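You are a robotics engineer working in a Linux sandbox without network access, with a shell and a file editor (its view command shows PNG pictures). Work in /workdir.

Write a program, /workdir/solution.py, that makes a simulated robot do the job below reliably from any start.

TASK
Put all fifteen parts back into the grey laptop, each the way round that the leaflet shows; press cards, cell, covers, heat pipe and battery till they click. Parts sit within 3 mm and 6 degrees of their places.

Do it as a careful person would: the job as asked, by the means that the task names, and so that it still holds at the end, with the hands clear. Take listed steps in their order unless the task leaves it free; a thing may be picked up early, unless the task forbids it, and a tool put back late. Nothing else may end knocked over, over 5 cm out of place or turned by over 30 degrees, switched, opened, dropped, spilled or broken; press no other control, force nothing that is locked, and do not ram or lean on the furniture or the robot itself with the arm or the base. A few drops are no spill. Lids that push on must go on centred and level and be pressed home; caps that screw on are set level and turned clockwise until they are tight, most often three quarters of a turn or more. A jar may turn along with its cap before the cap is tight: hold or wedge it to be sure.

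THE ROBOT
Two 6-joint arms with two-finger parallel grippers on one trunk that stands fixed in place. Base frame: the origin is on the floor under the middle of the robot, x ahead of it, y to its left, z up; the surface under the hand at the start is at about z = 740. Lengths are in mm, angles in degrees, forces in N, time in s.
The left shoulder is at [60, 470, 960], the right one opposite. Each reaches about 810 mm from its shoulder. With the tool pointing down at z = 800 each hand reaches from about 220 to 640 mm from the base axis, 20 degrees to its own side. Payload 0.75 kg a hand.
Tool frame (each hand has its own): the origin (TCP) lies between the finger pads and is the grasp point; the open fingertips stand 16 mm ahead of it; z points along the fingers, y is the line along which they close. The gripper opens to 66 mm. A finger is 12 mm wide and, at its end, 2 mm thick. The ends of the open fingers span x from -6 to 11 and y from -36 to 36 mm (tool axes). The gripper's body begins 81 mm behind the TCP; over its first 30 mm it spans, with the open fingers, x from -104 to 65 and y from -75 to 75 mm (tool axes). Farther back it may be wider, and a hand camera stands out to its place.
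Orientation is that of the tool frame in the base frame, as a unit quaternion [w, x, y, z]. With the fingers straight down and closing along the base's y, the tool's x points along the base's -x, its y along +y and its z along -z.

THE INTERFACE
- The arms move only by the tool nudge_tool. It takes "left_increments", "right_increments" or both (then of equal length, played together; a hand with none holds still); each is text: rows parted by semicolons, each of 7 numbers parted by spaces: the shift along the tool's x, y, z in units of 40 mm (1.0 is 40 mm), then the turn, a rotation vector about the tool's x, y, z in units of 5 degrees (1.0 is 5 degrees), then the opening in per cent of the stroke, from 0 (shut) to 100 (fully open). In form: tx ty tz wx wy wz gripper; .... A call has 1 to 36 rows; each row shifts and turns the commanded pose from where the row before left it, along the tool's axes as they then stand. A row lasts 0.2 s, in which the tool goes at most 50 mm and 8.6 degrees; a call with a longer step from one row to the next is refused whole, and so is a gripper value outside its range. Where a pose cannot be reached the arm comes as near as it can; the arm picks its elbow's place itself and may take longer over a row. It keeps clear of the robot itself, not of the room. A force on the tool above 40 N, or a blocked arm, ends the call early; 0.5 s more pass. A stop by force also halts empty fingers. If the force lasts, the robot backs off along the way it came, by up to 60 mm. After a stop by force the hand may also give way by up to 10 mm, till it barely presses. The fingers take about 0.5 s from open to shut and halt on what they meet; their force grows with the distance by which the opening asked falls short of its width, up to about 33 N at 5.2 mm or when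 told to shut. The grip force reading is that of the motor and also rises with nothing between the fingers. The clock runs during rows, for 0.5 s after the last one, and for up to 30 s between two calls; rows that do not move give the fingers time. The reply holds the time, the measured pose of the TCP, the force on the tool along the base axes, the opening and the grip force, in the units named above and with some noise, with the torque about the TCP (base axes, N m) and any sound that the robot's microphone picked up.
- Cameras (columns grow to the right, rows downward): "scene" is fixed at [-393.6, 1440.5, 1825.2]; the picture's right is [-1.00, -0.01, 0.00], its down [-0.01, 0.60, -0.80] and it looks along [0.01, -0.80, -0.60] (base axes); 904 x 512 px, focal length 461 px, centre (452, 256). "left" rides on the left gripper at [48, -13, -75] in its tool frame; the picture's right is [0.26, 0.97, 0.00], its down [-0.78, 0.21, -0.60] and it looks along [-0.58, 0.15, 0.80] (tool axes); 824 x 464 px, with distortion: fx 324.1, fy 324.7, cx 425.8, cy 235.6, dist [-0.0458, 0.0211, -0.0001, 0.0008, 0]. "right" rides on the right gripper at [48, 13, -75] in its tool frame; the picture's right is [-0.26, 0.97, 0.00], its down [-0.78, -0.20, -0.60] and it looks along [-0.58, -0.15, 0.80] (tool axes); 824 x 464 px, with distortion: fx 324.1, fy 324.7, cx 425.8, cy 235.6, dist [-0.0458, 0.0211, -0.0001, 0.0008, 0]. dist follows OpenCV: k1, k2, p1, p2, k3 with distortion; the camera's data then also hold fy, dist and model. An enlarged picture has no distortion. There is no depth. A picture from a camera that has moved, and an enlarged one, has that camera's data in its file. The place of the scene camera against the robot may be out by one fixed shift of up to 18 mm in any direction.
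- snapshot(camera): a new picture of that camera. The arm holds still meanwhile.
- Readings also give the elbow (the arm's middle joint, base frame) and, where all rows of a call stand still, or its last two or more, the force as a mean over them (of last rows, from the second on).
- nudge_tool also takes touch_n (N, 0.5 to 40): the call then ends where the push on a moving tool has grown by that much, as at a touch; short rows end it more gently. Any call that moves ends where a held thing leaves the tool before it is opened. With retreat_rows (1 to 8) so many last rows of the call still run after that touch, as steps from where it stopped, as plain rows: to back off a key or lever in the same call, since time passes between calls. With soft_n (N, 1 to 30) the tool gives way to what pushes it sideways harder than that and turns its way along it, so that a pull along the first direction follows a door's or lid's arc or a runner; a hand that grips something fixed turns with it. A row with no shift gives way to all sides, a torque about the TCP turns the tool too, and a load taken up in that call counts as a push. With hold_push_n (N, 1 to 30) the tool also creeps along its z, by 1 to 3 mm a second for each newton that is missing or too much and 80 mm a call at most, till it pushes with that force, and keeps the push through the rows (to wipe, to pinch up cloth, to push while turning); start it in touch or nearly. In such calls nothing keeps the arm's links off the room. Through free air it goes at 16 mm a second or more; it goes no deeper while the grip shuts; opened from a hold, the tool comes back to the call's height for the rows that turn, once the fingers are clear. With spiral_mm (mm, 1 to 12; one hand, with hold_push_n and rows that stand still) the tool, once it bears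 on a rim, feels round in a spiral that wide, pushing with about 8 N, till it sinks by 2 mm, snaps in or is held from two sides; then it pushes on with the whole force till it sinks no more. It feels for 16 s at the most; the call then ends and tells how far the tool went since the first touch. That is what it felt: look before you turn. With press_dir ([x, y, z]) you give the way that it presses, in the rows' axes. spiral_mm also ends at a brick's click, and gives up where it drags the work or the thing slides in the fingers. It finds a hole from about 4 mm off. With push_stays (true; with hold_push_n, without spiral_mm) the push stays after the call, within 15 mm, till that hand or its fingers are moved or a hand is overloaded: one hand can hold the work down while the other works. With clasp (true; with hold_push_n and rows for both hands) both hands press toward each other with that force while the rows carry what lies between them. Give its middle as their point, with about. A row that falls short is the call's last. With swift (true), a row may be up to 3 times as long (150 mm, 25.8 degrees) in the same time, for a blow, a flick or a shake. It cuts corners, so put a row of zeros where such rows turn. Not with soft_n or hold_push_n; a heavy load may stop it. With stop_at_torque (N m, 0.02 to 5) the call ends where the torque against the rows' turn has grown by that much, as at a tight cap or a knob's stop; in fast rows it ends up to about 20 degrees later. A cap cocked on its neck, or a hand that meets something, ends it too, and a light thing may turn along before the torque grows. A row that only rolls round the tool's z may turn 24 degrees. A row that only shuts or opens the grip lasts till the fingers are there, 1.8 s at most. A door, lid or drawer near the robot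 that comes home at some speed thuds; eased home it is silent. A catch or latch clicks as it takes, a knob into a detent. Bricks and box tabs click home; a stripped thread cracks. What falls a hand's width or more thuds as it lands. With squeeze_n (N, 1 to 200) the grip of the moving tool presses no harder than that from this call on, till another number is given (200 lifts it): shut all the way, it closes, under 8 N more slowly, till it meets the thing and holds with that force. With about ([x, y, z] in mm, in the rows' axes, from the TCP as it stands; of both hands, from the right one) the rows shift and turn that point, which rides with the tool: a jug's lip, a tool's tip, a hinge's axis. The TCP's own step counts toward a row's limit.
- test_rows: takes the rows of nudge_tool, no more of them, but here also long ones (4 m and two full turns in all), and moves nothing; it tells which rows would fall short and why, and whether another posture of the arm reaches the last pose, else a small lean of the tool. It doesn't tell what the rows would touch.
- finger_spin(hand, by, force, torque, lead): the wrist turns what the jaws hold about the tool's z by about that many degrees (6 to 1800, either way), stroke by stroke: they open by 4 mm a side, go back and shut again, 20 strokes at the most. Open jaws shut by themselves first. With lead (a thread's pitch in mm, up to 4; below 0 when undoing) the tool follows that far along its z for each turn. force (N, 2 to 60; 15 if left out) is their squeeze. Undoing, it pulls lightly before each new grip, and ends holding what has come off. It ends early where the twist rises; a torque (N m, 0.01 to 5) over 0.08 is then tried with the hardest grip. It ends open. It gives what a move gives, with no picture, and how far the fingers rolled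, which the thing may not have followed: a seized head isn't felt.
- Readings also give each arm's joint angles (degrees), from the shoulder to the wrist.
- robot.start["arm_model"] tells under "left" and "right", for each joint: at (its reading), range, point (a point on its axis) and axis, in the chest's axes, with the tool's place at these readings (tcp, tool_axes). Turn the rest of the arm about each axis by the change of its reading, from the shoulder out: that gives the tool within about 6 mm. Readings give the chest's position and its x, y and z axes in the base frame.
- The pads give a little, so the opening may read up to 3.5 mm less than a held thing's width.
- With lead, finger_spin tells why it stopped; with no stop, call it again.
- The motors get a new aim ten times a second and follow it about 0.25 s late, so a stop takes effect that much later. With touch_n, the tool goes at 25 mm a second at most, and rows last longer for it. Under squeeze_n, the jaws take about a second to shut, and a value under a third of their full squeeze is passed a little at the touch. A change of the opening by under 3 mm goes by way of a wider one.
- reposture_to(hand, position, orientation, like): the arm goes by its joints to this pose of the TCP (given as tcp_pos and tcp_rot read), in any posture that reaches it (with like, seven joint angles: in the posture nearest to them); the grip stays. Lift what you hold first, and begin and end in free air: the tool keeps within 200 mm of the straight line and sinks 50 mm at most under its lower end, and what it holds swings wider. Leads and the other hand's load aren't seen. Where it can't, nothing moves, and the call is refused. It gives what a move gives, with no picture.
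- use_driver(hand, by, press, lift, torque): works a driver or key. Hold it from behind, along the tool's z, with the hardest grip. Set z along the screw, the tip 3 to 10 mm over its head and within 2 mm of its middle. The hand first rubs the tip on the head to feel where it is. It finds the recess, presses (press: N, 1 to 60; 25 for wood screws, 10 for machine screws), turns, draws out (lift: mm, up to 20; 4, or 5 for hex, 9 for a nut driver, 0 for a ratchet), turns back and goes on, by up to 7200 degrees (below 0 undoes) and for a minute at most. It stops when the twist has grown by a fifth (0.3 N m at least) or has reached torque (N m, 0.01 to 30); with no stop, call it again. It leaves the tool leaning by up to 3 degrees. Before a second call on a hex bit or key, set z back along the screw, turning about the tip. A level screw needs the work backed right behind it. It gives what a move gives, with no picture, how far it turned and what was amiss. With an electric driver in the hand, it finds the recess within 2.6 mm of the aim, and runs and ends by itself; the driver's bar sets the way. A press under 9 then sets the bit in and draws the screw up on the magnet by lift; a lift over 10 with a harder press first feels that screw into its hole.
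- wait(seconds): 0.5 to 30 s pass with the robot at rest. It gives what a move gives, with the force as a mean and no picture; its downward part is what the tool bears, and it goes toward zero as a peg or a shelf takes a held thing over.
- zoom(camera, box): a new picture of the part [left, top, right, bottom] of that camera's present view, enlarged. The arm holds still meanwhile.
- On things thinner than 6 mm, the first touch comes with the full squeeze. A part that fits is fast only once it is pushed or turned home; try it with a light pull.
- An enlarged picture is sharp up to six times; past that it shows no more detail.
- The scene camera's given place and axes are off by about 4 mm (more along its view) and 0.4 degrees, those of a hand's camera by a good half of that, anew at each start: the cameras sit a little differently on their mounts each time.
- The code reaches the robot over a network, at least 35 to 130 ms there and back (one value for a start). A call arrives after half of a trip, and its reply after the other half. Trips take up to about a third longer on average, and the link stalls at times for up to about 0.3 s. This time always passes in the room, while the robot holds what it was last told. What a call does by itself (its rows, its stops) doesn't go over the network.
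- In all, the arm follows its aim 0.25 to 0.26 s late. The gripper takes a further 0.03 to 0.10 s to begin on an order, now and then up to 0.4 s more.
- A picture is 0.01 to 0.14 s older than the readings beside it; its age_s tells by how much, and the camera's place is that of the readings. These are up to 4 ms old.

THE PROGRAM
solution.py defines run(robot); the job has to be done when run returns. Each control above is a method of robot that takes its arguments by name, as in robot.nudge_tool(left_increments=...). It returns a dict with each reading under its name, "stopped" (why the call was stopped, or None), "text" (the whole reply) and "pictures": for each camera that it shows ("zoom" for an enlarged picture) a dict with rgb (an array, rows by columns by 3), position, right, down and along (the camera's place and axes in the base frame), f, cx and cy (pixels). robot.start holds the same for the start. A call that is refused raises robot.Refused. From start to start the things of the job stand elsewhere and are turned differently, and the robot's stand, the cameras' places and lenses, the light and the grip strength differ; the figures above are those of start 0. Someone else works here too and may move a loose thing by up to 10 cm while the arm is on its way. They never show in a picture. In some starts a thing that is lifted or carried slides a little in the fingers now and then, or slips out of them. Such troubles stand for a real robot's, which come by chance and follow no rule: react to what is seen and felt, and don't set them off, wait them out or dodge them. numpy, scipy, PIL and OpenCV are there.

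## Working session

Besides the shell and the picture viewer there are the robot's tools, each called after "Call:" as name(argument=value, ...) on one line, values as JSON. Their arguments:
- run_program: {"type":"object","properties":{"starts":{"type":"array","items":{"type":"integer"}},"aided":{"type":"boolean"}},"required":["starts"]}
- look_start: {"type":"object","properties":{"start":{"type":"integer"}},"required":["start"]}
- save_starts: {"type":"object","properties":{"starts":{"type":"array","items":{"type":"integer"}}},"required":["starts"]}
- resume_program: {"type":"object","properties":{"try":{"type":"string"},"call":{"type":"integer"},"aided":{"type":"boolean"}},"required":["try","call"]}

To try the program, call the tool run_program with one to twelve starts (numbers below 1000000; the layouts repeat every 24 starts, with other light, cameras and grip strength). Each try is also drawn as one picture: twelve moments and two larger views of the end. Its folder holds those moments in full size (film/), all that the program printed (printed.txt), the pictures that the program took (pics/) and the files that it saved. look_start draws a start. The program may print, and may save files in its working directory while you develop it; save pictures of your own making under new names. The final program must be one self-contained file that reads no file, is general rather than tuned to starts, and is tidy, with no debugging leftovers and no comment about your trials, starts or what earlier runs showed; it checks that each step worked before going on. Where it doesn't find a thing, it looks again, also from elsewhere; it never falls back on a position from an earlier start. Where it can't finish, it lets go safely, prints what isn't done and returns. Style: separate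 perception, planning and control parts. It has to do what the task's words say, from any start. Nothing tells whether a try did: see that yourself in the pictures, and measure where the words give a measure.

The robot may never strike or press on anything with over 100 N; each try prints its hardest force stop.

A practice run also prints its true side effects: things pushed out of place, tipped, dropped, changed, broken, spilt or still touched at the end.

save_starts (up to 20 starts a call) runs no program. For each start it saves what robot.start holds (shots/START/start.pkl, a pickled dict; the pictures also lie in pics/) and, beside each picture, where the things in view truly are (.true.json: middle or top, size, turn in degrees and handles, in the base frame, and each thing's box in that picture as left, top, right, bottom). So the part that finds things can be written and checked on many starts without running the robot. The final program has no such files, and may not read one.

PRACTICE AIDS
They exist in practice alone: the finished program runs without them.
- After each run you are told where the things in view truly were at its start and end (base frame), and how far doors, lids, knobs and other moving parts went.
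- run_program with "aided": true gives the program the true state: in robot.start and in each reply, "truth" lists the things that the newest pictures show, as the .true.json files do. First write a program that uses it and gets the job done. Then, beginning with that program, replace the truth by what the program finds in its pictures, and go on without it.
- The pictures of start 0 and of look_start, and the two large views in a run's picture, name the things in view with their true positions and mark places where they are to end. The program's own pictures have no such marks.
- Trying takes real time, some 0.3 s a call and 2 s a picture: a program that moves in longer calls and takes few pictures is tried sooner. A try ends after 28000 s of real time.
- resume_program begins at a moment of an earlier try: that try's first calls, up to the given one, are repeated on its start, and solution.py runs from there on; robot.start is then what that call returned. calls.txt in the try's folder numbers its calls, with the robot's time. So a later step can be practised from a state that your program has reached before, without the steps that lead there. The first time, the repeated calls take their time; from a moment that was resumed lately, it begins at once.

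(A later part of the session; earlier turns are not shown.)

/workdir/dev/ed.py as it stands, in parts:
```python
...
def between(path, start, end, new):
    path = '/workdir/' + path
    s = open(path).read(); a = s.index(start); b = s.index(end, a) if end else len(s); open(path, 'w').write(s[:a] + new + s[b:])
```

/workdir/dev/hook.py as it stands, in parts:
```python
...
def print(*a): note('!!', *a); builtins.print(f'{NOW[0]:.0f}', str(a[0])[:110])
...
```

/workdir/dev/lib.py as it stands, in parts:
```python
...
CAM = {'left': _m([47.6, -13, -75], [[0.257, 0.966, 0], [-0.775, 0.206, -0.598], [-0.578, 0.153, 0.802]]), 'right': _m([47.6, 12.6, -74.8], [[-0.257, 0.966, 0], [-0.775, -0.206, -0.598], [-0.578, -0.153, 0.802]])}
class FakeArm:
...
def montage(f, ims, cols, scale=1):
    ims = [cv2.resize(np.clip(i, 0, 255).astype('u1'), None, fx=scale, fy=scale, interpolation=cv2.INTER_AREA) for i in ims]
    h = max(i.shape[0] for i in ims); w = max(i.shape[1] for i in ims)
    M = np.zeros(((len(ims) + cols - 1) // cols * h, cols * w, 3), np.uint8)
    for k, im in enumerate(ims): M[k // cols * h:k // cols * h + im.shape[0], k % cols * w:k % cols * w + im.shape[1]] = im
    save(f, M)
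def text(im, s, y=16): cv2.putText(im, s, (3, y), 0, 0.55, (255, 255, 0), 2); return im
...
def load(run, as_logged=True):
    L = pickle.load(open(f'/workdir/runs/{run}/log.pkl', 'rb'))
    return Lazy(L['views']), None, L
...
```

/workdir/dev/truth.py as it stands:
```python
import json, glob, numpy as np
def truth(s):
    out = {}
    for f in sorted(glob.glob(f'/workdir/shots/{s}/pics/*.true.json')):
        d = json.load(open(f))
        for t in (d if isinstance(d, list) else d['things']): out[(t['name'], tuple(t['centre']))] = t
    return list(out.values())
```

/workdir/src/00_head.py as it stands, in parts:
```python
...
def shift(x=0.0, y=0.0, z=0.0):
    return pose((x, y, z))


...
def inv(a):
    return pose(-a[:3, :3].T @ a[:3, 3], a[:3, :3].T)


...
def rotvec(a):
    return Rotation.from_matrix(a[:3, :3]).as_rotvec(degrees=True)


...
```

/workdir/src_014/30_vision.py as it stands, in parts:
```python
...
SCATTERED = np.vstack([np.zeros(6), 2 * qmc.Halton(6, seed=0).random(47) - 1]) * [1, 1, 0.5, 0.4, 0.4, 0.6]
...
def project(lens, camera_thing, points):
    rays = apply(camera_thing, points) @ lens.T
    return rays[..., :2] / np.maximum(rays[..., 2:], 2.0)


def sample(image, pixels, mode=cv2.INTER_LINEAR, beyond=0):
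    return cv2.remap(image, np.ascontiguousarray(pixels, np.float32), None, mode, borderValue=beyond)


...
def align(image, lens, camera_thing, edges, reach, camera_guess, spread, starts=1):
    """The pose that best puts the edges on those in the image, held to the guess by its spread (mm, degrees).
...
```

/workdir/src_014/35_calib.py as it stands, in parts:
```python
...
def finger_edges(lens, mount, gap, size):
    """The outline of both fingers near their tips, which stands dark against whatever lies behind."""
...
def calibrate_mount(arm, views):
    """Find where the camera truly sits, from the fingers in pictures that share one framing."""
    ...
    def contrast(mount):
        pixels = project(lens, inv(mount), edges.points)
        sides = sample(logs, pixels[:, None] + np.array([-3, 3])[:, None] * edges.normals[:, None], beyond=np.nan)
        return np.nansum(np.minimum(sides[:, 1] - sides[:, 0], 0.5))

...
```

```bash
cd /workdir; export OMP_NUM_THREADS=1; cat > /tmp/m.py <<'E'
exec(open('/workdir/dev/lib.py').read())
import glob
for run in sorted(glob.glob('runs/01[4-7]_*')):
    try: L=pickle.load(open(run+'/log.pkl','rb'))
    except Exception as e: print(run, e); continue
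    out=[]
    for side in ('left','right'):
        vs=[v for v in L['views'] if v['side']==side]
        g,m=vs[0]['mount'],vs[-1]['mount']
        e=inv(g)@m; tt=m[:3,3]-g[:3,3]
        out.append(f"{side} cam {e[:3,3].round(1)} rot {rotvec(e).round(2)} given {(g[:3,3]-CAM[side][:3,3]).round(1)} fin {(m[:3,3]-CAM[side][:3,3]).round(1)}")
    print(run[5:], ' | '.join(out))
E
python /tmp/m.py
```

```text
014_start13 left cam [ 3.2 -1.6 -1.9] rot [ 0.05  0.03 -0.08] given [-0.5  0.6 -0.2] fin [ 2.6  3.1 -0.7] | right cam [ 0.8 -0.9 -0.6] rot [ 0.02 -0.02  0.07] given [-0.2 -0.  -0. ] fin [0.6 1.  0.1]
014_start14 left cam [ 2.8 -1.1 -5.6] rot [ 0.05  0.01 -0.07] given [ 0.6  0.1 -0. ] fin [ 5.4  1.7 -3.9] | right cam [-0.2  1.9 -1.7] rot [-0.02 -0.02  0.27] given [ 0.7 -0.4 -0.1] fin [ 0.2 -0.7 -2.5]
runs/014_start16 [Errno 2] No such file or directory: 'runs/014_start16/log.pkl'
014_start18 left cam [ 1.5 -1.3 -2.8] rot [-0.01 -0.01  0.14] given [ 0.6  1.1 -0.3] fin [ 3.7  1.8 -1.7] | right cam [1.  1.  0.8] rot [ 0.02 -0.04  0.23] given [ 0.7  0.5 -0. ] fin [-0.8  1.2  0.1]
014_start2 left cam [-0.6  1.6 -2.4] rot [ 0.02 -0.   -0.04] given [ 0.7  0.3 -0.2] fin [ 0.7 -0.3 -3.1] | right cam [ 0.3  0.9 -2. ] rot [ 0.01  0.03 -0.13] given [0.7 0.2 0. ] fin [ 1.1  0.6 -2.2]
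014_start22 left cam [-0.   1.5 -3.1] rot [ 0.03  0.01 -0.06] given [ 0.  -0.7 -0. ] fin [ 0.6 -0.9 -3.4] | right cam [-0.4  1.1 -4.9] rot [-0.04  0.    0.05] given [ 0.  -0.5  0.2] fin [ 2.1 -0.4 -4.4]
014_start23 left cam [-0.2 -0.  -0.6] rot [ 0.    0.02 -0.1 ] given [-0.5 -0.2 -0.2] fin [-0.2 -0.5 -0.6] | right cam [0.5 1.4 2.8] rot [-0.04  0.    0.02] given [-0.2  0.   0.1] fin [-3.  -0.2  1.5]
014_start3 left cam [-1.1 -0.4 -0.2] rot [ 0.03  0.01 -0.14] given [-0.8  0.1 -0.2] fin [-0.7 -1.1 -0.1] | right cam [ 0.8  0.  -4. ] rot [0.01 0.   0.06] given [-0.6 -0.2 -0.2] fin [ 1.5  1.2 -3.5]
014_start4 left cam [0.5 1.  0.2] rot [-0.01  0.02 -0.15] given [ 0.2 -0.6 -0.3] fin [-0.6  0.1 -0.8] | right cam [ 0.6 -1.4  0.6] rot [ 0.06 -0.02  0.15] given [ 0.5 -0.6  0.1] fin [1.1 0.2 1.5]
014_start5 left cam [1.7 1.2 0.8] rot [-0.03  0.   -0.14] given [ 0.2  0.9 -0.4] fin [-0.7  2.9 -0.5] | right cam [-3.2  0.1 -0.6] rot [-0.02 -0.01 -0.  ] given [ 0.1  0.5 -0.4] fin [ 1.2 -2.5 -0.9]
014_start6 left cam [-1.3 -1.2  2.8] rot [ 0.05 -0.   -0.08] given [-0.6 -0.3 -0. ] fin [-1.7 -1.4  2.9] | right cam [-1.5 -0.8 -4.1] rot [ 0.01 -0.02 -0.  ] given [-0.6 -0.4 -0. ] fin [ 2.7 -1.  -2.8]
014_start8 left cam [ 0.3 -3.  -0. ] rot [ 0.02  0.02 -0.07] given [ 0.8  0.1 -0. ] fin [ 3.2 -0.3  1.7] | right cam [-0.6 -1.1  1.4] rot [-0.01  0.   -0.08] given [ 1.  -0.3 -0.1] fin [ 1.1 -0.9  1.7]
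015_start16 left cam [ 2.5  0.3 -3.6] rot [ 0.04  0.02 -0.17] given [-0.8 -0.1 -0.5] fin [ 1.7  1.8 -3.5] | right cam [ 0.1  2.1 -0.8] rot [-0.04  0.02 -0.11] given [-0.4 -0.5  0.2] fin [-1.6 -0.6 -1.7]
016_start22 left cam [-0.   1.5 -3.1] rot [ 0.02  0.01 -0.05] given [ 0.  -0.7 -0. ] fin [ 0.7 -0.9 -3.4] | right cam [-0.4  1.1 -4.9] rot [-0.04  0.    0.05] given [ 0.  -0.5  0.2] fin [ 2.1 -0.4 -4.4]
016_start23 left cam [-0.2 -0.  -0.6] rot [ 0.    0.02 -0.1 ] given [-0.5 -0.2 -0.2] fin [-0.2 -0.5 -0.6] | right cam [0.5 1.4 2.8] rot [-0.05  0.    0.02] given [-0.2  0.   0.1] fin [-3.  -0.2  1.5]
016_start4 left cam [0.5 1.  0.2] rot [-0.01  0.02 -0.15] given [ 0.2 -0.6 -0.3] fin [-0.6  0.1 -0.8] | right cam [ 0.6 -1.5  0.6] rot [ 0.06 -0.02  0.15] given [ 0.5 -0.6  0.1] fin [1.1 0.2 1.5]
017_start26 left cam [ 2.3 -1.7  2. ] rot [ 0.03  0.03 -0.13] given [-0.7 -0.  -0. ] fin [0.1 2.1 2.6] | right cam [ 1.5  0.  -3.2] rot [-0.01  0.02  0.11] given [-0.7 -0.4  0.1] fin [ 0.8  1.5 -2.5]
017_start28 left cam [ 0.1  3.5 -6.3] rot [ 0.02 -0.02  0.07] given [ 0.8 -0.1 -0.1] fin [ 1.7 -0.2 -7.2] | right cam [-1.2  2.2 -4.7] rot [ 0.01 -0.01  0.13] given [ 0.5 -0.4  0.1] fin [ 1.9 -1.3 -5.1]
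017_start29 left cam [ 2.   0.9 -2.4] rot [-0.01  0.02 -0.07] given [-0.2 -0.5 -0.1] fin [ 1.   1.3 -2.6] | right cam [ 2.7  0.1 -1.1] rot [ 0.03 -0.02  0.2 ] given [-0.1 -0.7  0.3] fin [-0.2  2.  -0.7]
017_start36 left cam [3.2 1.8 2.3] rot [-0.02  0.   -0.01] given [ 0.3 -0.1 -0.2] fin [-1.6  3.7  0.6] | right cam [ 1.7 -1.5 -3.2] rot [-0.01  0.02 -0.06] given [ 0.6 -0.3 -0.2] fin [ 3.2  2.1 -1.8]
017_start37 left cam [ 0.6  1.1 -0.4] rot [ 0.03  0.03 -0.14] given [ 0.2 -0.2 -0.1] fin [-0.3  0.5 -1. ] | right cam [ 2.9 -2.9 -7.3] rot [ 0.02 -0.01  0.13] given [ 0.3 -0.7 -0.2] fin [ 6.   3.8 -4.3]
017_start38 left cam [-2.  -0.9 -0.4] rot [-0.02 -0.02  0.03] given [ 0.4  1.3 -0.3] fin [ 0.8 -1.  -0.1] | right cam [-2.5  1.8 -1.1] rot [ 0.01 -0.03  0.06] given [ 0.6  0.8 -0.1] fin [ 0.5 -1.7 -2. ]
017_start40 left cam [ 0.2 -0.3  0.5] rot [ 0.06  0.04 -0.26] given [ 0.9 -0.2 -0.6] fin [ 0.9  0.  -0.1] | right cam [-0.9  2.5  1.8] rot [ 0.04 -0.01  0.1 ] given [1.1 0.1 0.4] fin [-1.7 -1.6  0.3]
017_start41 left cam [-1.7 -0.2 -1.2] rot [ 0.    0.02 -0.14] given [-0.6  0.3  0. ] fin [-0.2 -1.6 -0.8] | right cam [-0.2 -3.  -0.9] rot [ 0.01 -0.01  0.19] given [-0.5 -0.   0.2] fin [2.4 0.5 1.2]
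017_start42 left cam [-0.3  1.4 -2.1] rot [-0.07 -0.06  0.14] given [ 0.1  0.8 -0.3] fin [ 0.2  0.4 -2.8] | right cam [-0.5 -1.7 -1.7] rot [-0.01 -0.01  0.08] given [0.2 0.7 0. ] fin [ 2.6  0.8 -0.4]
017_start45 left cam [-2.7 -1.3  0.6] rot [-0.02 -0.02  0.  ] given [-0.2 -0.3  0. ] fin [-0.3 -3.1  1.3] | right cam [ 3.4 -0.5 -4.3] rot [ 0.06 -0.02  0.17] given [-0.2 -0.8  0.1] fin [ 1.8  3.3 -3.1]
017_start46 left cam [-1.6 -2.5  2.1] rot [ 0.01 -0.01  0.11] given [0.  1.5 0. ] fin [ 0.3 -0.2  3.2] | right cam [0.8 1.2 1.1] rot [ 0.01 -0.05  0.32] given [ 0.2  0.9 -0.1] fin [-1.6  1.3  0.1]
017_start47 left cam [ 2.1 -1.1  7.5] rot [-0.03 -0.    0.08] given [ 0.6  1.  -0.3] fin [-2.3  3.9  6.3] | right cam [ 0.3  2.1 -5.2] rot [-0.04  0.02 -0.07] given [0.5 0.5 0.1] fin [ 1.8  1.2 -5.2]
```

```bash
cd /workdir; export OMP_NUM_THREADS=1; cat > /tmp/m2.py <<'E'
exec(open('/workdir/dev/lib.py').read())
ims=[]
for a in sys.argv[1:]:
    run,side=a.split(':')
    views,_,L=load(run)
    idx=[k for k,l in enumerate(L['views']) if l['side']==side and l['call']<=33 and 'survey' in l['by']]
    vs=[views[k] for k in idx]
    m=[l for l in L['views'] if l['side']==side][-1]['mount']
    im=np.mean([v.image for v in vs],0); print(run,side,idx,im.shape,vs[0].gap, [v.gap for v in vs], vs[0].lens)
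    e=finger_edges(vs[0].lens,m,vs[0].gap,im.shape[1::-1])
    o=np.clip(im*1.3,0,255).astype('u1').copy()
    for p in e.pixels: cv2.circle(o,tuple((p*16).astype(int)),10,(0,255,0),-1,cv2.LINE_AA,4)
    e=finger_edges(vs[0].lens,L['views'][idx[0]]['mount'],vs[0].gap,im.shape[1::-1])
    for p in e.pixels: cv2.circle(o,tuple((p*16).astype(int)),10,(255,0,0),-1,cv2.LINE_AA,4)
    ims.append(text(o,a))
montage('/tmp/a.png',ims,2)
E
python /tmp/m2.py 017_start28:left 017_start47:left 017_start37:right 017_start28:right
```

```text
017_start28 left [8, 9, 10, 11, 12, 13, 14] (460, 824, 3) 66.1 [66.1, 66.1, 66.1, 66.1, 66.1, 66.1, 66.1] [[551.5   0.  413.8]
 [  0.  551.5 410.1]
 [  0.    0.    1. ]]
017_start47 left [8, 9, 10, 11, 12, 13, 14] (460, 824, 3) 66.0 [66.0, 66.0, 66.0, 66.0, 66.0, 66.0, 66.0] [[551.5   0.  413.8]
 [  0.  551.5 410.1]
 [  0.    0.    1. ]]
017_start37 right [0, 1, 2, 3, 4, 5, 6, 7] (460, 824, 3) 65.9 [65.9, 65.9, 65.9, 65.9, 65.9, 65.9, 65.9, 65.9] [[551.5   0.  413.8]
 [  0.  551.5 410.1]
 [  0.    0.    1. ]]
017_start28 right [0, 1, 2, 3, 4, 5, 6, 7] (460, 824, 3) 66.0 [66.0, 66.0, 66.0, 66.0, 66.0, 66.0, 66.0, 66.0] [[551.5   0.  413.8]
 [  0.  551.5 410.1]
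 [  0.    0.    1. ]]
```

View /tmp/a.png

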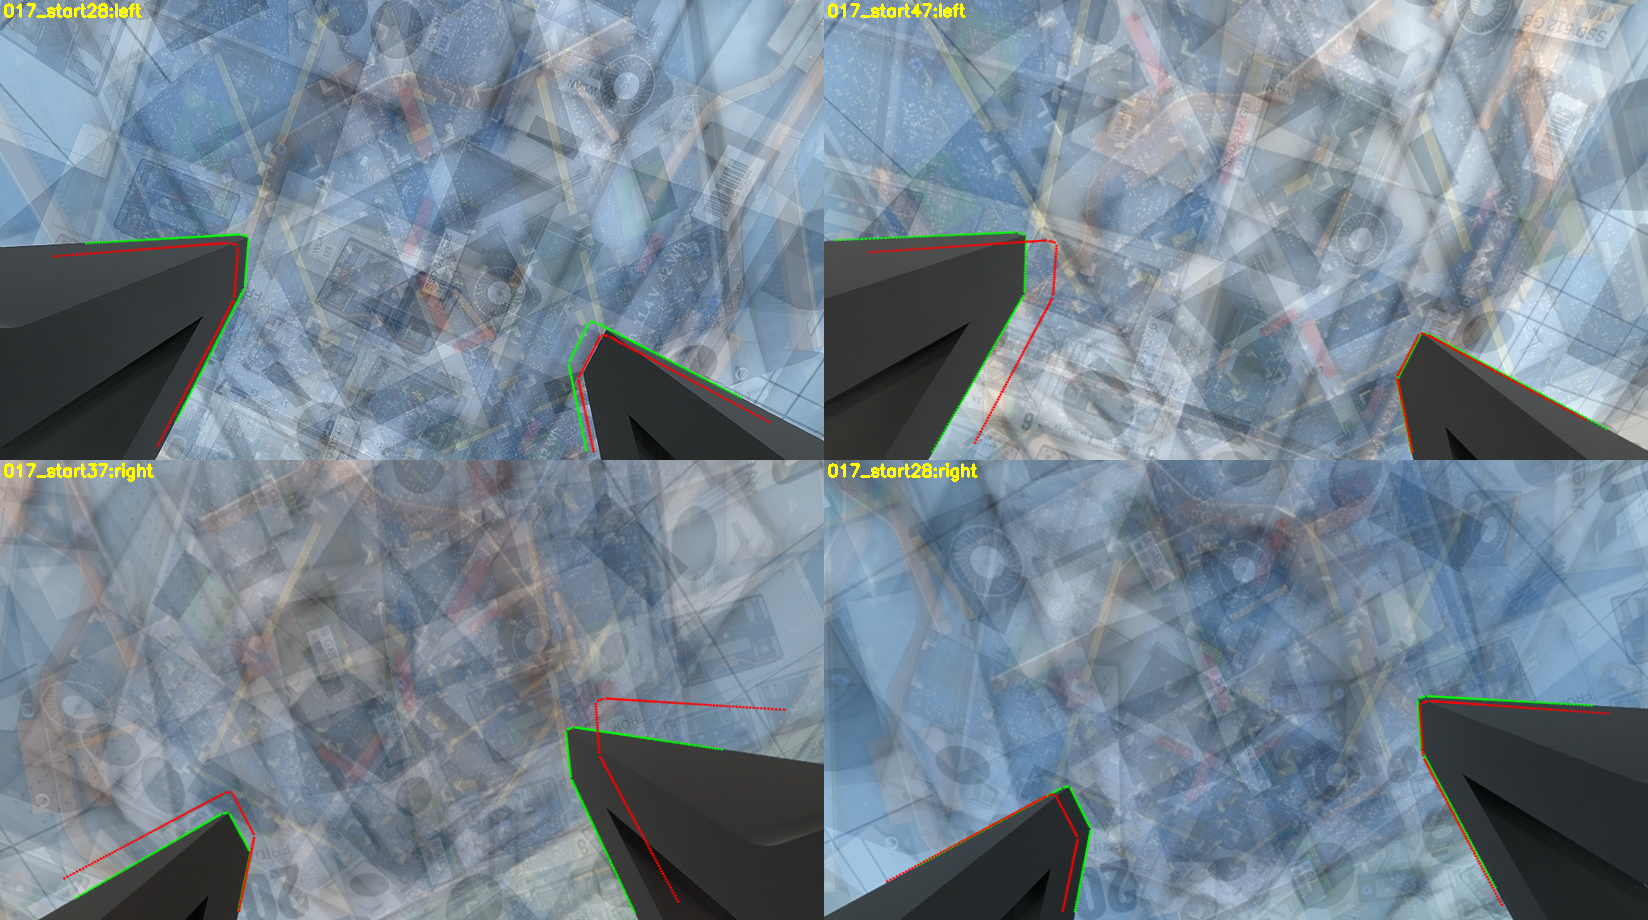

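```bash
cd /workdir; export OMP_NUM_THREADS=1; cat > /tmp/e.py <<'E'
exec(open('/workdir/dev/ed.py').read())
between('src/35_calib.py', '''    def contrast(mount):''', '''def calibrate_joints''', '''    def contrast(mount):
        pixels = project(lens, inv(mount), edges.points)
        sides = sample(logs, pixels[:, None] + np.array([-8, -3, 3, 8])[:, None] * edges.normals[:, None], beyond=np.nan)
        return np.nansum(np.minimum(sides[:, 2:] - sides[:, :2], 0.5))

    mount = arm.mount
    for across, along in ((np.arange(-11, 11.1, 1), np.arange(-16, 16.1, 2)), (np.arange(-1, 1.1, 0.25), np.arange(-3, 3.1, 0.5))):
        mount = max((mount @ shift(*by) for by in itertools.product(across, across, along)), key=contrast)
    guess = mount
    for reach in (3, 1.5, 1):
        camera_tool, support = align(image, lens, inv(mount), finger_edges(lens, mount, gap, size), reach, inv(guess),
                                     np.array([5, 5, 5, 0.1, 0.1, 0.1]), len(SCATTERED))
        mount = inv(camera_tool)
    arm.mount = mount
    return support


''')
E
cat dev/ed.py; python /tmp/e.py; cat > /tmp/m3.py <<'E'
exec(open('/workdir/dev/lib.py').read())
for run in sorted(glob.glob('runs/01[4-7]_*')):
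    try: views,_,L=load(run[5:])
    except Exception: continue
    out=[]
    for side in ('left','right'):
        idx=[k for k,l in enumerate(L['views']) if l['side']==side and l['call']<=33 and 'survey' in l['by']]
        if not idx: continue
        vs=[views[k] for k in idx]
        m=[l for l in L['views'] if l['side']==side][-1]['mount']
        a=FakeArm(side,None,L['views'][idx[0]]['mount']); g=a.mount; t=time.time()
        s=calibrate_mount(a,vs)
        out.append(f"{side} n{len(idx)} {s:.2f} {(inv(g)@a.mount)[:3,3].round(1)} vs old {(inv(m)@a.mount)[:3,3].round(2)} {time.time()-t:.1f}s")
    print(run[5:],' | '.join(out))
E
python /tmp/m3.py
```

```text
def sub(path, old, new, count=1):
    path = '/workdir/' + path
    s = open(path).read(); assert old in s, (path, old[:70]); open(path, 'w').write(s.replace(old, new, count))
def between(path, start, end, new):
    path = '/workdir/' + path
    s = open(path).read(); a = s.index(start); b = s.index(end, a) if end else len(s); open(path, 'w').write(s[:a] + new + s[b:])
014_start13 left n6 1.00 [ 3.2 -1.6 -1.9] vs old [ 0.  0. -0.] 1.3s | right n7 1.00 [ 0.8 -0.9 -0.6] vs old [-0.  0. -0.] 1.8s
014_start14 left n6 1.00 [ 2.8 -1.1 -5.6] vs old [-0. -0.  0.] 1.3s | right n7 1.00 [-0.2  1.9 -1.7] vs old [-0.  0. -0.] 1.4s
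014_start18 left n6 1.00 [ 1.5 -1.3 -2.8] vs old [-0. -0.  0.] 1.2s | right n7 1.00 [1.  1.  0.8] vs old [ 0.  0. -0.] 1.2s
014_start2 left n6 1.00 [-0.6  1.6 -2.4] vs old [-0. -0. -0.] 1.2s | right n7 1.00 [ 0.3  0.9 -2. ] vs old [ 0. -0.  0.] 1.4s
014_start22 left n6 1.00 [-0.   1.5 -3.1] vs old [ 0. -0.  0.] 1.7s | right n7 1.00 [-0.4  1.1 -4.9] vs old [ 0. -0.  0.] 1.1s
014_start23 left n6 1.00 [-0.2 -0.  -0.6] vs old [0. 0. 0.] 1.3s | right n7 1.00 [0.5 1.4 2.8] vs old [ 0. -0.  0.] 1.3s
014_start3 left n6 1.00 [-1.1 -0.4 -0.2] vs old [ 0.  0. -0.] 1.1s | right n7 1.00 [ 0.8  0.  -4.1] vs old [-0.  0. -0.] 1.1s
014_start4 left n6 1.00 [0.5 1.  0.2] vs old [-0.  0. -0.] 1.6s | right n7 1.00 [ 0.6 -1.4  0.6] vs old [ 0. -0.  0.] 2.0s
014_start5 left n6 1.00 [1.7 1.2 0.8] vs old [-0. -0.  0.] 1.6s | right n7 1.00 [-3.2  0.1 -0.6] vs old [-0. -0. -0.] 1.1s
014_start6 left n6 1.00 [-1.3 -1.2  2.8] vs old [ 0.  0. -0.] 1.1s | right n7 1.00 [-1.5 -0.8 -4.1] vs old [ 0. -0.  0.] 1.1s
014_start8 left n6 1.00 [ 0.3 -3.  -0.1] vs old [ 0.  0. -0.] 1.0s | right n7 1.00 [-0.6 -1.1  1.4] vs old [ 0.  0. -0.] 1.1s
015_start16 left n6 1.00 [ 2.5  0.3 -3.6] vs old [ 0.  0. -0.] 1.2s | right n7 0.99 [ 0.1  2.1 -0.8] vs old [-0. -0.  0.] 1.1s
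016_start22 left n7 1.00 [-0.   1.5 -3.1] vs old [ 0. -0.  0.] 1.1s | right n8 1.00 [-0.4  1.1 -4.9] vs old [ 0. -0.  0.] 1.3s
016_start23 left n7 1.00 [-0.2 -0.  -0.6] vs old [ 0.  0. -0.] 1.1s | right n8 1.00 [0.5 1.4 2.8] vs old [ 0. -0.  0.] 1.1s
016_start4 left n7 1.00 [0.5 1.  0.2] vs old [-0. -0.  0.] 1.2s | right n8 1.00 [ 0.6 -1.5  0.6] vs old [ 0. -0.  0.] 1.1s
017_start26 left n7 1.00 [ 2.3 -1.7  2. ] vs old [ 0.  0. -0.] 1.1s | right n8 1.00 [ 1.5  0.  -3.2] vs old [-0.  0. -0.] 1.1s
017_start28 left n7 1.00 [-1.3  1.5 -1. ] vs old [-1.42 -2.01  5.39] 1.1s | right n8 1.00 [-1.2  2.2 -4.7] vs old [ 0. -0.  0.] 1.2s
017_start29 left n7 1.00 [ 2.   0.9 -2.4] vs old [-0.  0. -0.] 1.2s | right n8 1.00 [ 2.7  0.1 -1.1] vs old [ 0. -0.  0.] 1.2s
017_start36 left n7 1.00 [3.2 1.8 2.3] vs old [ 0.  0. -0.] 1.7s | right n8 1.00 [ 1.7 -1.5 -3.2] vs old [-0.  0. -0.] 1.0s
017_start37 left n7 1.00 [ 0.6  1.1 -0.4] vs old [-0. -0.  0.] 1.4s | right n8 1.00 [ 2.9 -2.9 -7.3] vs old [-0.  0. -0.] 1.2s
017_start38 left n7 1.00 [-2.  -0.9 -0.4] vs old [ 0.  0. -0.] 1.2s | right n8 1.00 [-2.5  1.8 -1.1] vs old [-0.  0. -0.] 1.1s
017_start40 left n7 1.00 [ 0.2 -0.3  0.5] vs old [-0. -0.  0.] 1.2s | right n8 1.00 [-0.9  2.5  1.8] vs old [-0.  0. -0.] 1.1s
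017_start41 left n7 1.00 [-1.7 -0.2 -1.2] vs old [ 0.  0. -0.] 1.4s | right n8 1.00 [-0.2 -3.  -0.9] vs old [-0.  0. -0.] 1.1s
017_start42 left n7 1.00 [-0.3  1.4 -2.1] vs old [-0.  0. -0.] 1.1s | right n8 1.00 [-0.5 -1.7 -1.7] vs old [ 0. -0.  0.] 1.1s
017_start45 left n7 1.00 [-2.7 -1.3  0.6] vs old [-0. -0.  0.] 1.1s | right n8 1.00 [ 3.4 -0.5 -4.3] vs old [ 0. -0.  0.] 1.3s
017_start46 left n7 1.00 [-1.6 -2.5  2.1] vs old [ 0.  0. -0.] 1.8s | right n8 1.00 [0.8 1.2 1.1] vs old [ 0. -0.  0.] 1.5s
017_start47 left n7 1.00 [ 2.1 -1.1  7.5] vs old [-0. -0. -0.] 1.1s | right n8 1.00 [ 0.3  2.1 -5.2] vs old [ 0. -0.  0.] 1.2s
```

```bash
cd /workdir; cat src/50_plan.py src/55_grasp.py
```

```text
# ---------------------------------------------------------------- planning: postures and paths

PLATFORM_FRONT, PLATFORM_TOP, BASE_RADIUS = 174.0, 855.0, 100.0    # the robot's own body, with the room it keeps
# Points on the gripper's body, the block opposite its camera, the camera and the wrist, in the tool's frame.
GRIPPER = np.array([[x, y, z] for xs, ys, zs in (
    ((-35, -2, 30), np.linspace(-75, 75, 11), (-81, -111)), ((-104, -85, -60), (-24, -8, 8, 24), (-81, -125)),
    ((50, 70), np.linspace(-38, 38, 6), (-72, -125)), ((-45, 45), (-45, 45), (-200,)))
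    for x in xs for y in ys for z in zs], float)
FINGER_SKIN = np.array([[x, y, 15.2 - back] for back in (0, 2, 5, 10, 20, 35) for y in (0, 1.5 + 0.38 * back)
                        for x in np.linspace(-0.9 - 0.32 * back, 9.1 + 0.21 * back, 5)])
FINGERTIP = FINGER_BLADE[[2, 0]]    # the two corners of a tip, the second on the camera's side
CARRYING_ROOM = 16.0
FOLD = np.array([0, -0.5, 1, 0, -0.5, 0])    # the change of the joints that draws the hand in


def leeway(q):
    """How far each joint is from its nearer limit."""
    return np.minimum(q - LOWEST_JOINTS, HIGHEST_JOINTS - q)


def strain(side, tools):
    """What poses of the tool cost the arm; infinite where it cannot take them or those just above them."""
    room = np.minimum(leeway(inverse(side, tools)), leeway(inverse(side, shift(z=25) @ tools)))
    costs = ((1 - room / 12).clip(0) + 3 * (1 - room / 2).clip(0)).sum(-1)
    return np.where(room.min(-1) < 0, math.inf, costs)


def pose_error(tool, goal, point):
    """The shift of a point of the tool and the turn, in the base's axes, that take the tool to the goal."""
    return np.r_[apply(goal, point) - apply(tool, point), rotvec(goal @ inv(tool))]


def jacobian(side, q, point):
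    tool = forward(side, q)
    return np.array([pose_error(tool, forward(side, q + 0.01 * axis), point) for axis in np.eye(6)]).T / 0.01


def nearest_posture(side, tool, near, point):
    """The posture for a pose of the tool; at the arm's limits the tool leans so that the point still gets there."""
    q = inverse(side, tool)
    if leeway(q).min() >= 0 and abs(q[5] - near[5]) < 120:
        return q
    return least_squares(lambda q: pose_error(forward(side, q), tool, point) * [1, 1, 1, 0.2, 0.2, 0.6],
                         np.clip(near, LOWEST_JOINTS, HIGHEST_JOINTS), bounds=(LOWEST_JOINTS, HIGHEST_JOINTS)).x


def bearing(side, point):
    """The direction from an arm's shoulder to a point."""
    return math.degrees(math.atan2(point[1] - SHOULDER[side][1], point[0] - SHOULDER[side][0]))


def stretch(points):
    """How far points are from the nearer shoulder, seen from above."""
    return np.min([np.linalg.norm((points - shoulder)[..., :2], axis=-1) for shoulder in SHOULDER.values()], axis=0)


def viewpoint(side, mount, target, distance, heading):
    """A posture that shows target in the part of the picture above the fingers, from as steeply as it can."""
    upright = facing(heading, 16.0) @ shift(*-apply(mount, distance * np.array([0, -0.33, 0.94])))
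    outward = bearing(side, target)
    for lean in (0, -10, 10, -20, 20, -30, -40):
        tool = shift(*target) @ turn(z=outward) @ turn(y=lean) @ turn(z=-outward) @ upright
        q = inverse(side, tool)
        if leeway(q).min() >= 0 and stretch(apply(tool, GRIPPER)).min() > BASE_RADIUS + 10:
            return q
    return None


def spaced(side, start, end, step):
    """Joint angles from start (left out) to end, so close that the tool goes step mm at most between them."""
    for count in itertools.count(1):
        path = np.linspace(start, end, count + 1)
        tools = [forward(side, q) for q in path]
        moves = (inv(a) @ b for a, b in zip(tools, tools[1:]))
        if all(norm(move[:3, 3]) <= step and norm(rotvec(move)) <= step * 0.18 for move in moves):
            return list(path[1:])


def raised(side, q, height):
    """The posture with the hand so much higher, by the shoulder alone."""
    reach = norm(forward(side, q)[:2, 3] - SHOULDER[side][:2])
    return q - np.eye(6)[1] * np.degrees(height / reach)


class Relief:
    """The heights of everything that the hands could meet, on a millimetre grid."""
    CORNER, CELLS = np.array([0, -850]), np.array([1100, 1700])

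    def __init__(self, scene, without=None):
        self.heights = np.full(self.CELLS[::-1], TABLE - 10, np.float32)
        self.firm = np.zeros(self.CELLS[::-1], np.uint8)    # where a part could be laid on top
        posts = LAPTOP_RIM + [post for bay in BAYS for post in bay.guides]
        shapes = [(apply(scene.level, prism.corners()), 1) for prism in scene.laptop_prisms()]
        shapes += [(apply(scene.level, post.corners()), 0) for post in posts]
        shapes += [(apply(part.pose, prism.corners()), 0) for part in scene.loose if part is not without
                   for prism in part.model.prisms]
        shapes += [(corners, 0) for corners in scene.surroundings]
        for corners, firm in sorted(shapes, key=lambda shape: shape[0][:, 2].max()):
            paint(self.heights, corners[:, :2] - self.CORNER, float(corners[:, 2].max()))
            paint(self.firm, corners[:, :2] - self.CORNER, firm)
        self.near = cv2.dilate(self.heights, np.ones((3, 3)))
        self.around = np.maximum(cv2.dilate(self.heights, np.ones((17, 17))), PEDESTAL)
        self.around[:, :int(PLATFORM_FRONT - self.CORNER[0])] = PLATFORM_TOP
        for x, y, z in SHOULDER.values():
            paint(self.around, disc(x, y, BASE_RADIUS, 0, 0, GREY).outline - self.CORNER, z + 100)

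    def under(self, grid, points):
        cells = np.clip(np.round(points[..., :2]).astype(int) - self.CORNER, 0, self.CELLS - 1)
        return grid[cells[..., 1], cells[..., 0]]

    def room(self, heights, points):
        return (points[..., 2] - self.under(heights, points)).min(-1)

    def crowding(self, tools, opening):
        """What it costs to bring the hand to poses; infinite where it would hit something."""
        fingers = self.room(self.near, apply_each(tools, np.vstack(finger_pieces(opening, [FINGER_SKIN]))))
        body = self.room(self.around, apply_each(tools, GRIPPER))
        costs = (0.8 - fingers).clip(0) + 6 * (-1 - fingers).clip(0) + (9 - body).clip(0) / 3
        return np.where((fingers < -2.5) | (body < 3), math.inf, costs)

    def reach_costs(self, side, tools, opening):
        """Strain and crowding together, for many poses of the tool."""
        costs = strain(side, tools)
        costs[costs < math.inf] += self.crowding(tools[costs < math.inf], opening)
        return costs


def route(side, start, end, relief, load, step):
    """A low path between two postures that keeps the hand and its load (points in the tool's frame) clear."""
    points, plain = np.vstack([GRIPPER, load]), np.array([start] + spaced(side, start, end, step))
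    arch = np.sin(np.linspace(0, np.pi, len(plain))).clip(0) ** 0.6
    options = []
    for fold in (0, 12, 25, 45, -15):
        path = np.clip(plain + fold * arch[:, None] * FOLD, LOWEST_JOINTS, HIGHEST_JOINTS)
        lifts = np.zeros(len(path))
        for k, q in enumerate(path):
            while lifts[k] < 400 and relief.room(
                    relief.around, apply(forward(side, raised(side, q, lifts[k])), points)) < CARRYING_ROOM:
                lifts[k] += 4 + lifts[k] / 10
        lifts = np.max([np.r_[lifts[1:], 0], lifts, np.r_[0, lifts[:-1]]], axis=0)
        lifts = np.minimum(np.maximum.accumulate(lifts), np.maximum.accumulate(lifts[::-1])[::-1])
        options.append((lifts.max() + abs(fold), [raised(side, q, lift) for q, lift in zip(path, lifts)]))
        if lifts.max() < 25:
            break
    return min(options, key=lambda option: option[0])[1] + [end]

# ---------------------------------------------------------------- planning: grasps

PITCHES = (-33, -27, -21, -14, -7, 0, 7, 14, 21, 27, 32, 35, 37.5)
JAW_MARGIN = 4.5
TIPPINGS = (0, 5, 10, 15, 20, 25, 30, 35)
STOPOVER_COST = 6.0    # of setting a part down in the laptop, to take it with the other hand or another grasp
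DRAG = 40.0            # how far a part that cannot be gripped is drawn over the table
EASY_REACH = 690.0     # the stretch up to which the bays are easy to fill


@dataclass(eq=False)
class Grasp:
    hold: Hold
    spot: np.ndarray    # between the fingertips, in the part's frame, with x along the sides that are held
    lean: np.ndarray    # the tool's pose in that spot's frame
    cost: float

    @functools.cache
    def part_tool(self, spin=0):
        """The tool's pose in the part's frame, with the jaws askew by spin."""
        return self.spot @ turn(z=spin) @ self.lean


@dataclass
class Pick:
    cost: float
    side: str = None
    grasp: Grasp = None
    spin: float = 0

    @property
    def part_tool(self):
        return self.grasp.part_tool(self.spin)


@dataclass
class Put:
    cost: float
    lying: np.ndarray = None      # the part's pose in the laptop's frame
    standing: np.ndarray = None   # and its pose as it is let go, which may be tipped on an edge
    final: bool = False


def cheapest(options):
    return min(options, key=lambda option: option.cost)


def touching(heading, pitch, roll=0.0):
    """The tool with the lowest part of its fingertips on the origin."""
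    lean = facing(heading, pitch) @ turn(x=roll)
    corners = apply(lean, FINGERTIP)
    share = np.clip(0.5 - pitch / 70, 0, 1)
    x, y, _ = (1 - share) * corners[0] + share * corners[1]
    return shift(-x, -y, -corners[:, 2].min()) @ lean


@functools.cache
def grasps_of(model):
    """The ways to hold a part; a thick one can also be held near its top."""
    return [Grasp(hold, shift(*hold.middle, hold.height + higher) @ turn(z=hold.heading) @ shift(x=offset),
                  touching(flip, pitch), hold.cost + ((pitch - 16) / 22) ** 2 + 3 * abs(offset) / model.radius + 2 * higher)
            for hold in model.holds for flip in (0, 180) for pitch in PITCHES
            for offset in np.unique(np.linspace(-hold.span, hold.span, 5))
            for higher in ((0, 2) if hold.height > 0 else (0,))]


def spins_for(model, hold):
    """The angles by which the jaws may stand askew; they turn the part straight as they shut."""
    if model.period == 0:
        return range(0, 360, 30)
    if model is HEAT_PIPE or hold.width > 55:
        return (0,)
    return (0, -12, 12, -24, 24) if hold.width < 45 else (0, -12, 12)


def jaws_for(hold, skew=0.0):
    """The opening with which to come down round a part."""
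    return min(hold.width / math.cos(math.radians(skew)) + 2 * JAW_MARGIN + abs(skew) / 3, STROKE)


def tipped(model, lying, angle):
    """A part's pose in the laptop when it stands on its near edge, tipped toward the robot."""
    way = math.copysign(1, lying[1, 1])
    edge = shift(y=-way * model.prisms[0].outline[:, 1].max())
    return lying @ edge @ turn(x=way * angle) @ inv(edge)


@functools.cache
def footprint(model):
    xs, ys = (np.linspace(-size / 2, size / 2, size // 2) for size in model.size[:2])
    return np.array(list(itertools.product(xs, ys, [0])))


class Errand:
    """The planner for bringing one part to its bay, directly or by way of a stopover."""

    def __init__(self, scene, part, bay):
        self.laptop, self.part, self.model, self.bay = scene.level, part, part.model, bay
        self.relief = Relief(scene, without=part)
        self.cradled = part.pose[2, 3] > PEDESTAL - 3 and not scene.in_laptop(part.pose[:3, 3])
        foot = apply(part.pose, footprint(self.model))
        sunk = np.median(self.relief.under(self.relief.heights, foot) - foot[:, 2])
        self.start = shift(z=max(sunk, 0)) @ part.pose
        seats = [bay.seat @ turn(z=spin) for spin in np.arange(0, 360, self.model.period or 90)]
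        self.finals = [Put(angle / 2, seat, tipped(self.model, seat, angle), True) for angle in TIPPINGS for seat in seats]

    def choose(self, puts, side, part_tool, width):
        """The best of some puts for a hand that holds the part so."""
        if not puts:
            return Put(math.inf)
        tools = self.laptop @ np.array([put.standing for put in puts]) @ part_tool
        costs = self.relief.reach_costs(side, tools, width + 3) + [put.cost for put in puts]
        return replace(puts[costs.argmin()], cost=costs.min())

    def resting(self, place):
        """The put that lets the part lie over a place in the laptop, the dearer the less steadily; or None."""
        relief, foot = self.relief, footprint(self.model)
        points = apply(self.laptop @ place, foot)
        heights = relief.under(relief.heights, points)
        bearing_points = heights > heights.max() - 0.5
        if not relief.under(relief.firm, points[bearing_points]).all():
            return None
        border = relief.under(relief.near, apply(self.laptop @ place, foot * (1 + 4 / np.array(self.model.size))))
        margin = cv2.pointPolygonTest(cv2.convexHull(foot[bearing_points, :2].astype(np.float32)), (0, 0), True)
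        if border.max() > heights.max() + 0.5 or margin < 7:
            return None
        lying = shift(z=heights.max() - LAPTOP_LEVEL) @ place
        return Put(STOPOVER_COST + max(0, min(*self.model.size[:2], 36) / 2 - margin), lying, lying)

    def finishes(self):
        """The picks from which the part could go straight into its bay, cheapest first."""
        picks = [Pick(grasp.cost + self.choose(self.finals, side, grasp.part_tool(), grasp.hold.width).cost, side, grasp)
                 for side in SHOULDER for grasp in grasps_of(self.model)]
        return sorted((pick for pick in picks if pick.cost < math.inf), key=lambda pick: pick.cost)

    def stopovers(self):
        """Where the part could be set down, with the cost of going on from there."""
        spins = [turn(z=yaw) for yaw in range(0, 180, 15)]
        puts = [self.resting(shift(x, y) @ spin) for x in range(-140, 141, 10) for y in range(-85, 86, 15) for spin in spins]
        puts = [Put(put.cost, put.lying @ spin, put.lying @ spin) for spin in (np.eye(4), turn(z=180)) for put in puts if put]
        if not puts or not self.finishes:
            return []
        lyings = self.laptop @ np.array([put.lying for put in puts])
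        onward = np.min([pick.cost + self.relief.reach_costs(pick.side, lyings @ pick.part_tool, jaws_for(pick.grasp.hold))
                         for pick in self.finishes[:50]], axis=0)
        return [replace(put, cost=put.cost + cost) for cost, put in zip(onward, puts) if cost < math.inf]

    def best_put(self, side, part_tool, width, limit=math.inf):
        """Where a hand should bring the part that it holds so; what costs more than limit is of no interest."""
        best = self.choose(self.finals, side, part_tool, width)
        limit = min(limit, best.cost)
        if limit <= STOPOVER_COST:
            return best
        return cheapest([best, self.choose([put for put in self.stopovers if put.cost < limit], side, part_tool, width)])

    def skew(self, spin):
        return spin if self.model.period else 0.0

    def picks(self, side, hold, spin):
        """The picks by one hand at a hold, with what each costs at the part's present place."""
        grasps, skew = [grasp for grasp in grasps_of(self.model) if grasp.hold is hold], self.skew(spin)
        tools = self.start @ np.array([grasp.part_tool(spin) for grasp in grasps])
        costs = self.relief.reach_costs(side, tools, jaws_for(hold, skew)) + abs(skew) * max(self.model.radius, 40) / 200
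        return [Pick(grasp.cost + cost, side, grasp, spin) for grasp, cost in zip(grasps, costs) if cost < math.inf]

    def best_pick(self, tried):
        """The hand and grasp with which to take the part: askew if need be, and unlike the picks already tried."""
        picks = [pick for side in SHOULDER for hold in self.model.holds for spin in spins_for(self.model, hold)
                 for pick in self.picks(side, hold, spin)]
        for pick, old in itertools.product(picks, tried):
            if pick.side == old.side and pick.grasp.hold is old.grasp.hold:
                pick.cost += 1.5 * math.exp(-norm(pick.part_tool[:3, 3] - old.part_tool[:3, 3]) / 8)
        best, weighed = Pick(math.inf), set()
        for pick in sorted(picks, key=lambda pick: pick.cost):
            if pick.cost < best.cost and (pick.side, pick.grasp) not in weighed:
                weighed.add((pick.side, pick.grasp))
                pick.cost += self.best_put(pick.side, pick.grasp.part_tool(), pick.grasp.hold.width, best.cost - pick.cost).cost
                best = cheapest([best, pick])
        return best

    def badly_placed(self, pick, bearable):
        """Whether the part could be drawn away from a place that adds more than is bearable to the best pick's cost."""
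        return pick.cost > bearable and not self.cradled and self.finishes and pick.cost > self.finishes[0].cost + bearable

    def crowding(self, pick, wider=0.0):
        opening = min(jaws_for(pick.grasp.hold, self.skew(pick.spin)) + wider, STROKE)
        return self.relief.crowding(self.start @ pick.part_tool, opening)

    def widest_jaws(self, pick):
        """The opening with which to come down round the part: wider than needed where there is room."""
        wider = 0
        while wider < 6 and abs(self.crowding(pick, wider + 4) - self.crowding(pick)) < 0.1:
            wider += 2
        return min(jaws_for(pick.grasp.hold, self.skew(pick.spin)) + wider, STROKE)


# ---------------------------------------------------------------- planning: pressing and dragging

@dataclass
class Touch:
    cost: float
    side: str
    part_tool: np.ndarray
    move: np.ndarray    # the shift over the table that the hand is to make in touch


@functools.cache
def leans():
    """The poses of the tool with its shut fingertips on the origin, and what each costs."""
    angles = list(itertools.product(range(0, 360, 15), (-45, -39) + PITCHES, (0, -15, 15, -28, 28, -40, 40)))
    return (np.array([touching(*angle) for angle in angles]),
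            np.array([((pitch - 12) / 15) ** 2 + (roll / 15) ** 2 for _, pitch, roll in angles]))


def top_spots(model):
    """Points on a part's top that a fingertip may bear on, its middle first."""
    a, b = np.minimum(0.3 * np.array(model.size[:2]), 16)
    spots = [(x, y, max(prism.high for prism in model.prisms
                        if cv2.pointPolygonTest(prism.outline.astype(np.float32), (x, y), True) > -4))
             for x, y in ((0, 0), (-a, 0), (a, 0), (0, -b), (0, b))]
    return [spot for spot in spots if spot[2] > spots[0][2] - 1.5]


def best_touch(errand, arm, move=np.eye(4)):
    """How to bear on a part with shut fingertips, if possible with the arm that is there."""
    poses, lean_costs = leans()
    options = []
    for side, (k, spot) in itertools.product(SHOULDER, enumerate(top_spots(errand.model))):
        tools = shift(*apply(errand.start, spot)) @ poses
        turns = np.degrees(np.arccos(np.clip((tools[:, :3, :3] * arm.tool[:3, :3]).sum((1, 2)) / 2 - 0.5, -1, 1)))
        costs = lean_costs + 3 * (k > 0) + (turns / 60 if side == arm.side else 4) + np.maximum(*(
            errand.relief.reach_costs(side, shift(z=1) @ poses, 0) for poses in (tools, move @ tools)))
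        options.append(Touch(costs.min(), side, inv(errand.start) @ tools[costs.argmin()], move))
    return cheapest(options)


def best_drag(errand, arm):
    """How to draw a part by a fingertip toward the middle of the arms' reach, where nothing is in its way."""
    relief, foot = errand.relief, apply(errand.start, footprint(errand.model))
    moves = [shift(*apply(turn(z=angle), [DRAG, 0, 0])) for angle in range(0, 360, 20)]

    def awkwardness(move):
        middle = apply(move, errand.start[:3, 3])
        swept = np.vstack([foot + share * move[:3, 3] for share in (0.3, 0.6, 1)])
        blocked = max(0, -relief.room(relief.heights, swept) - 1)
        return abs(stretch(middle) - 450) + 3 * max(0, 320 - middle[0]) + 10 * blocked

    touches = (best_touch(errand, arm, move) for move in sorted(moves, key=awkwardness)[:3])
    return next((touch for touch in touches if touch.cost < math.inf), None)


def best_haul(scene):
    """How to draw the laptop nearer by its rim, or None if its bays are within easy reach as it lies."""
    seats = apply(scene.level, [bay.seat[:3, 3] for bay in BAYS])
    others = np.vstack([np.empty((0, 3))] + [apply(part.pose, footprint(part.model)) for part in scene.loose])
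    clear = np.array(LAPTOP.size[:2]) / 2 + 3
    moves = [shift(x, y) for x in (0, -15, -25) for y in range(-28, 29, 7)]
    moves = [move for move in moves if (np.abs(apply(inv(move @ scene.level), others)[:, :2]) > clear).any(1).all()]
    if stretch(seats).max() < EASY_REACH or not moves:
        return None
    move = min(moves, key=lambda move: stretch(apply(move, seats)).max())
    relief, grasps, options = Relief(scene), grasps_of(LAPTOP), []
    tools = scene.level @ np.array([grasp.part_tool() for grasp in grasps])
    off_line = np.abs(np.cross(tools[:, :3, 3] - scene.level[:3, 3], move[:3, 3])[:, 2]) / max(norm(move[:3, 3]), 1)
    for side in SHOULDER:
        costs = relief.reach_costs(side, shift(z=2) @ tools, jaws_for(LAPTOP.holds[0])) + strain(side, move @ tools)
        costs += off_line / 25 + [grasp.cost for grasp in grasps]
        options.append(Touch(costs.min(), side, grasps[costs.argmin()].part_tool(), move))
    return cheapest(options) if cheapest(options).cost < math.inf else None
```

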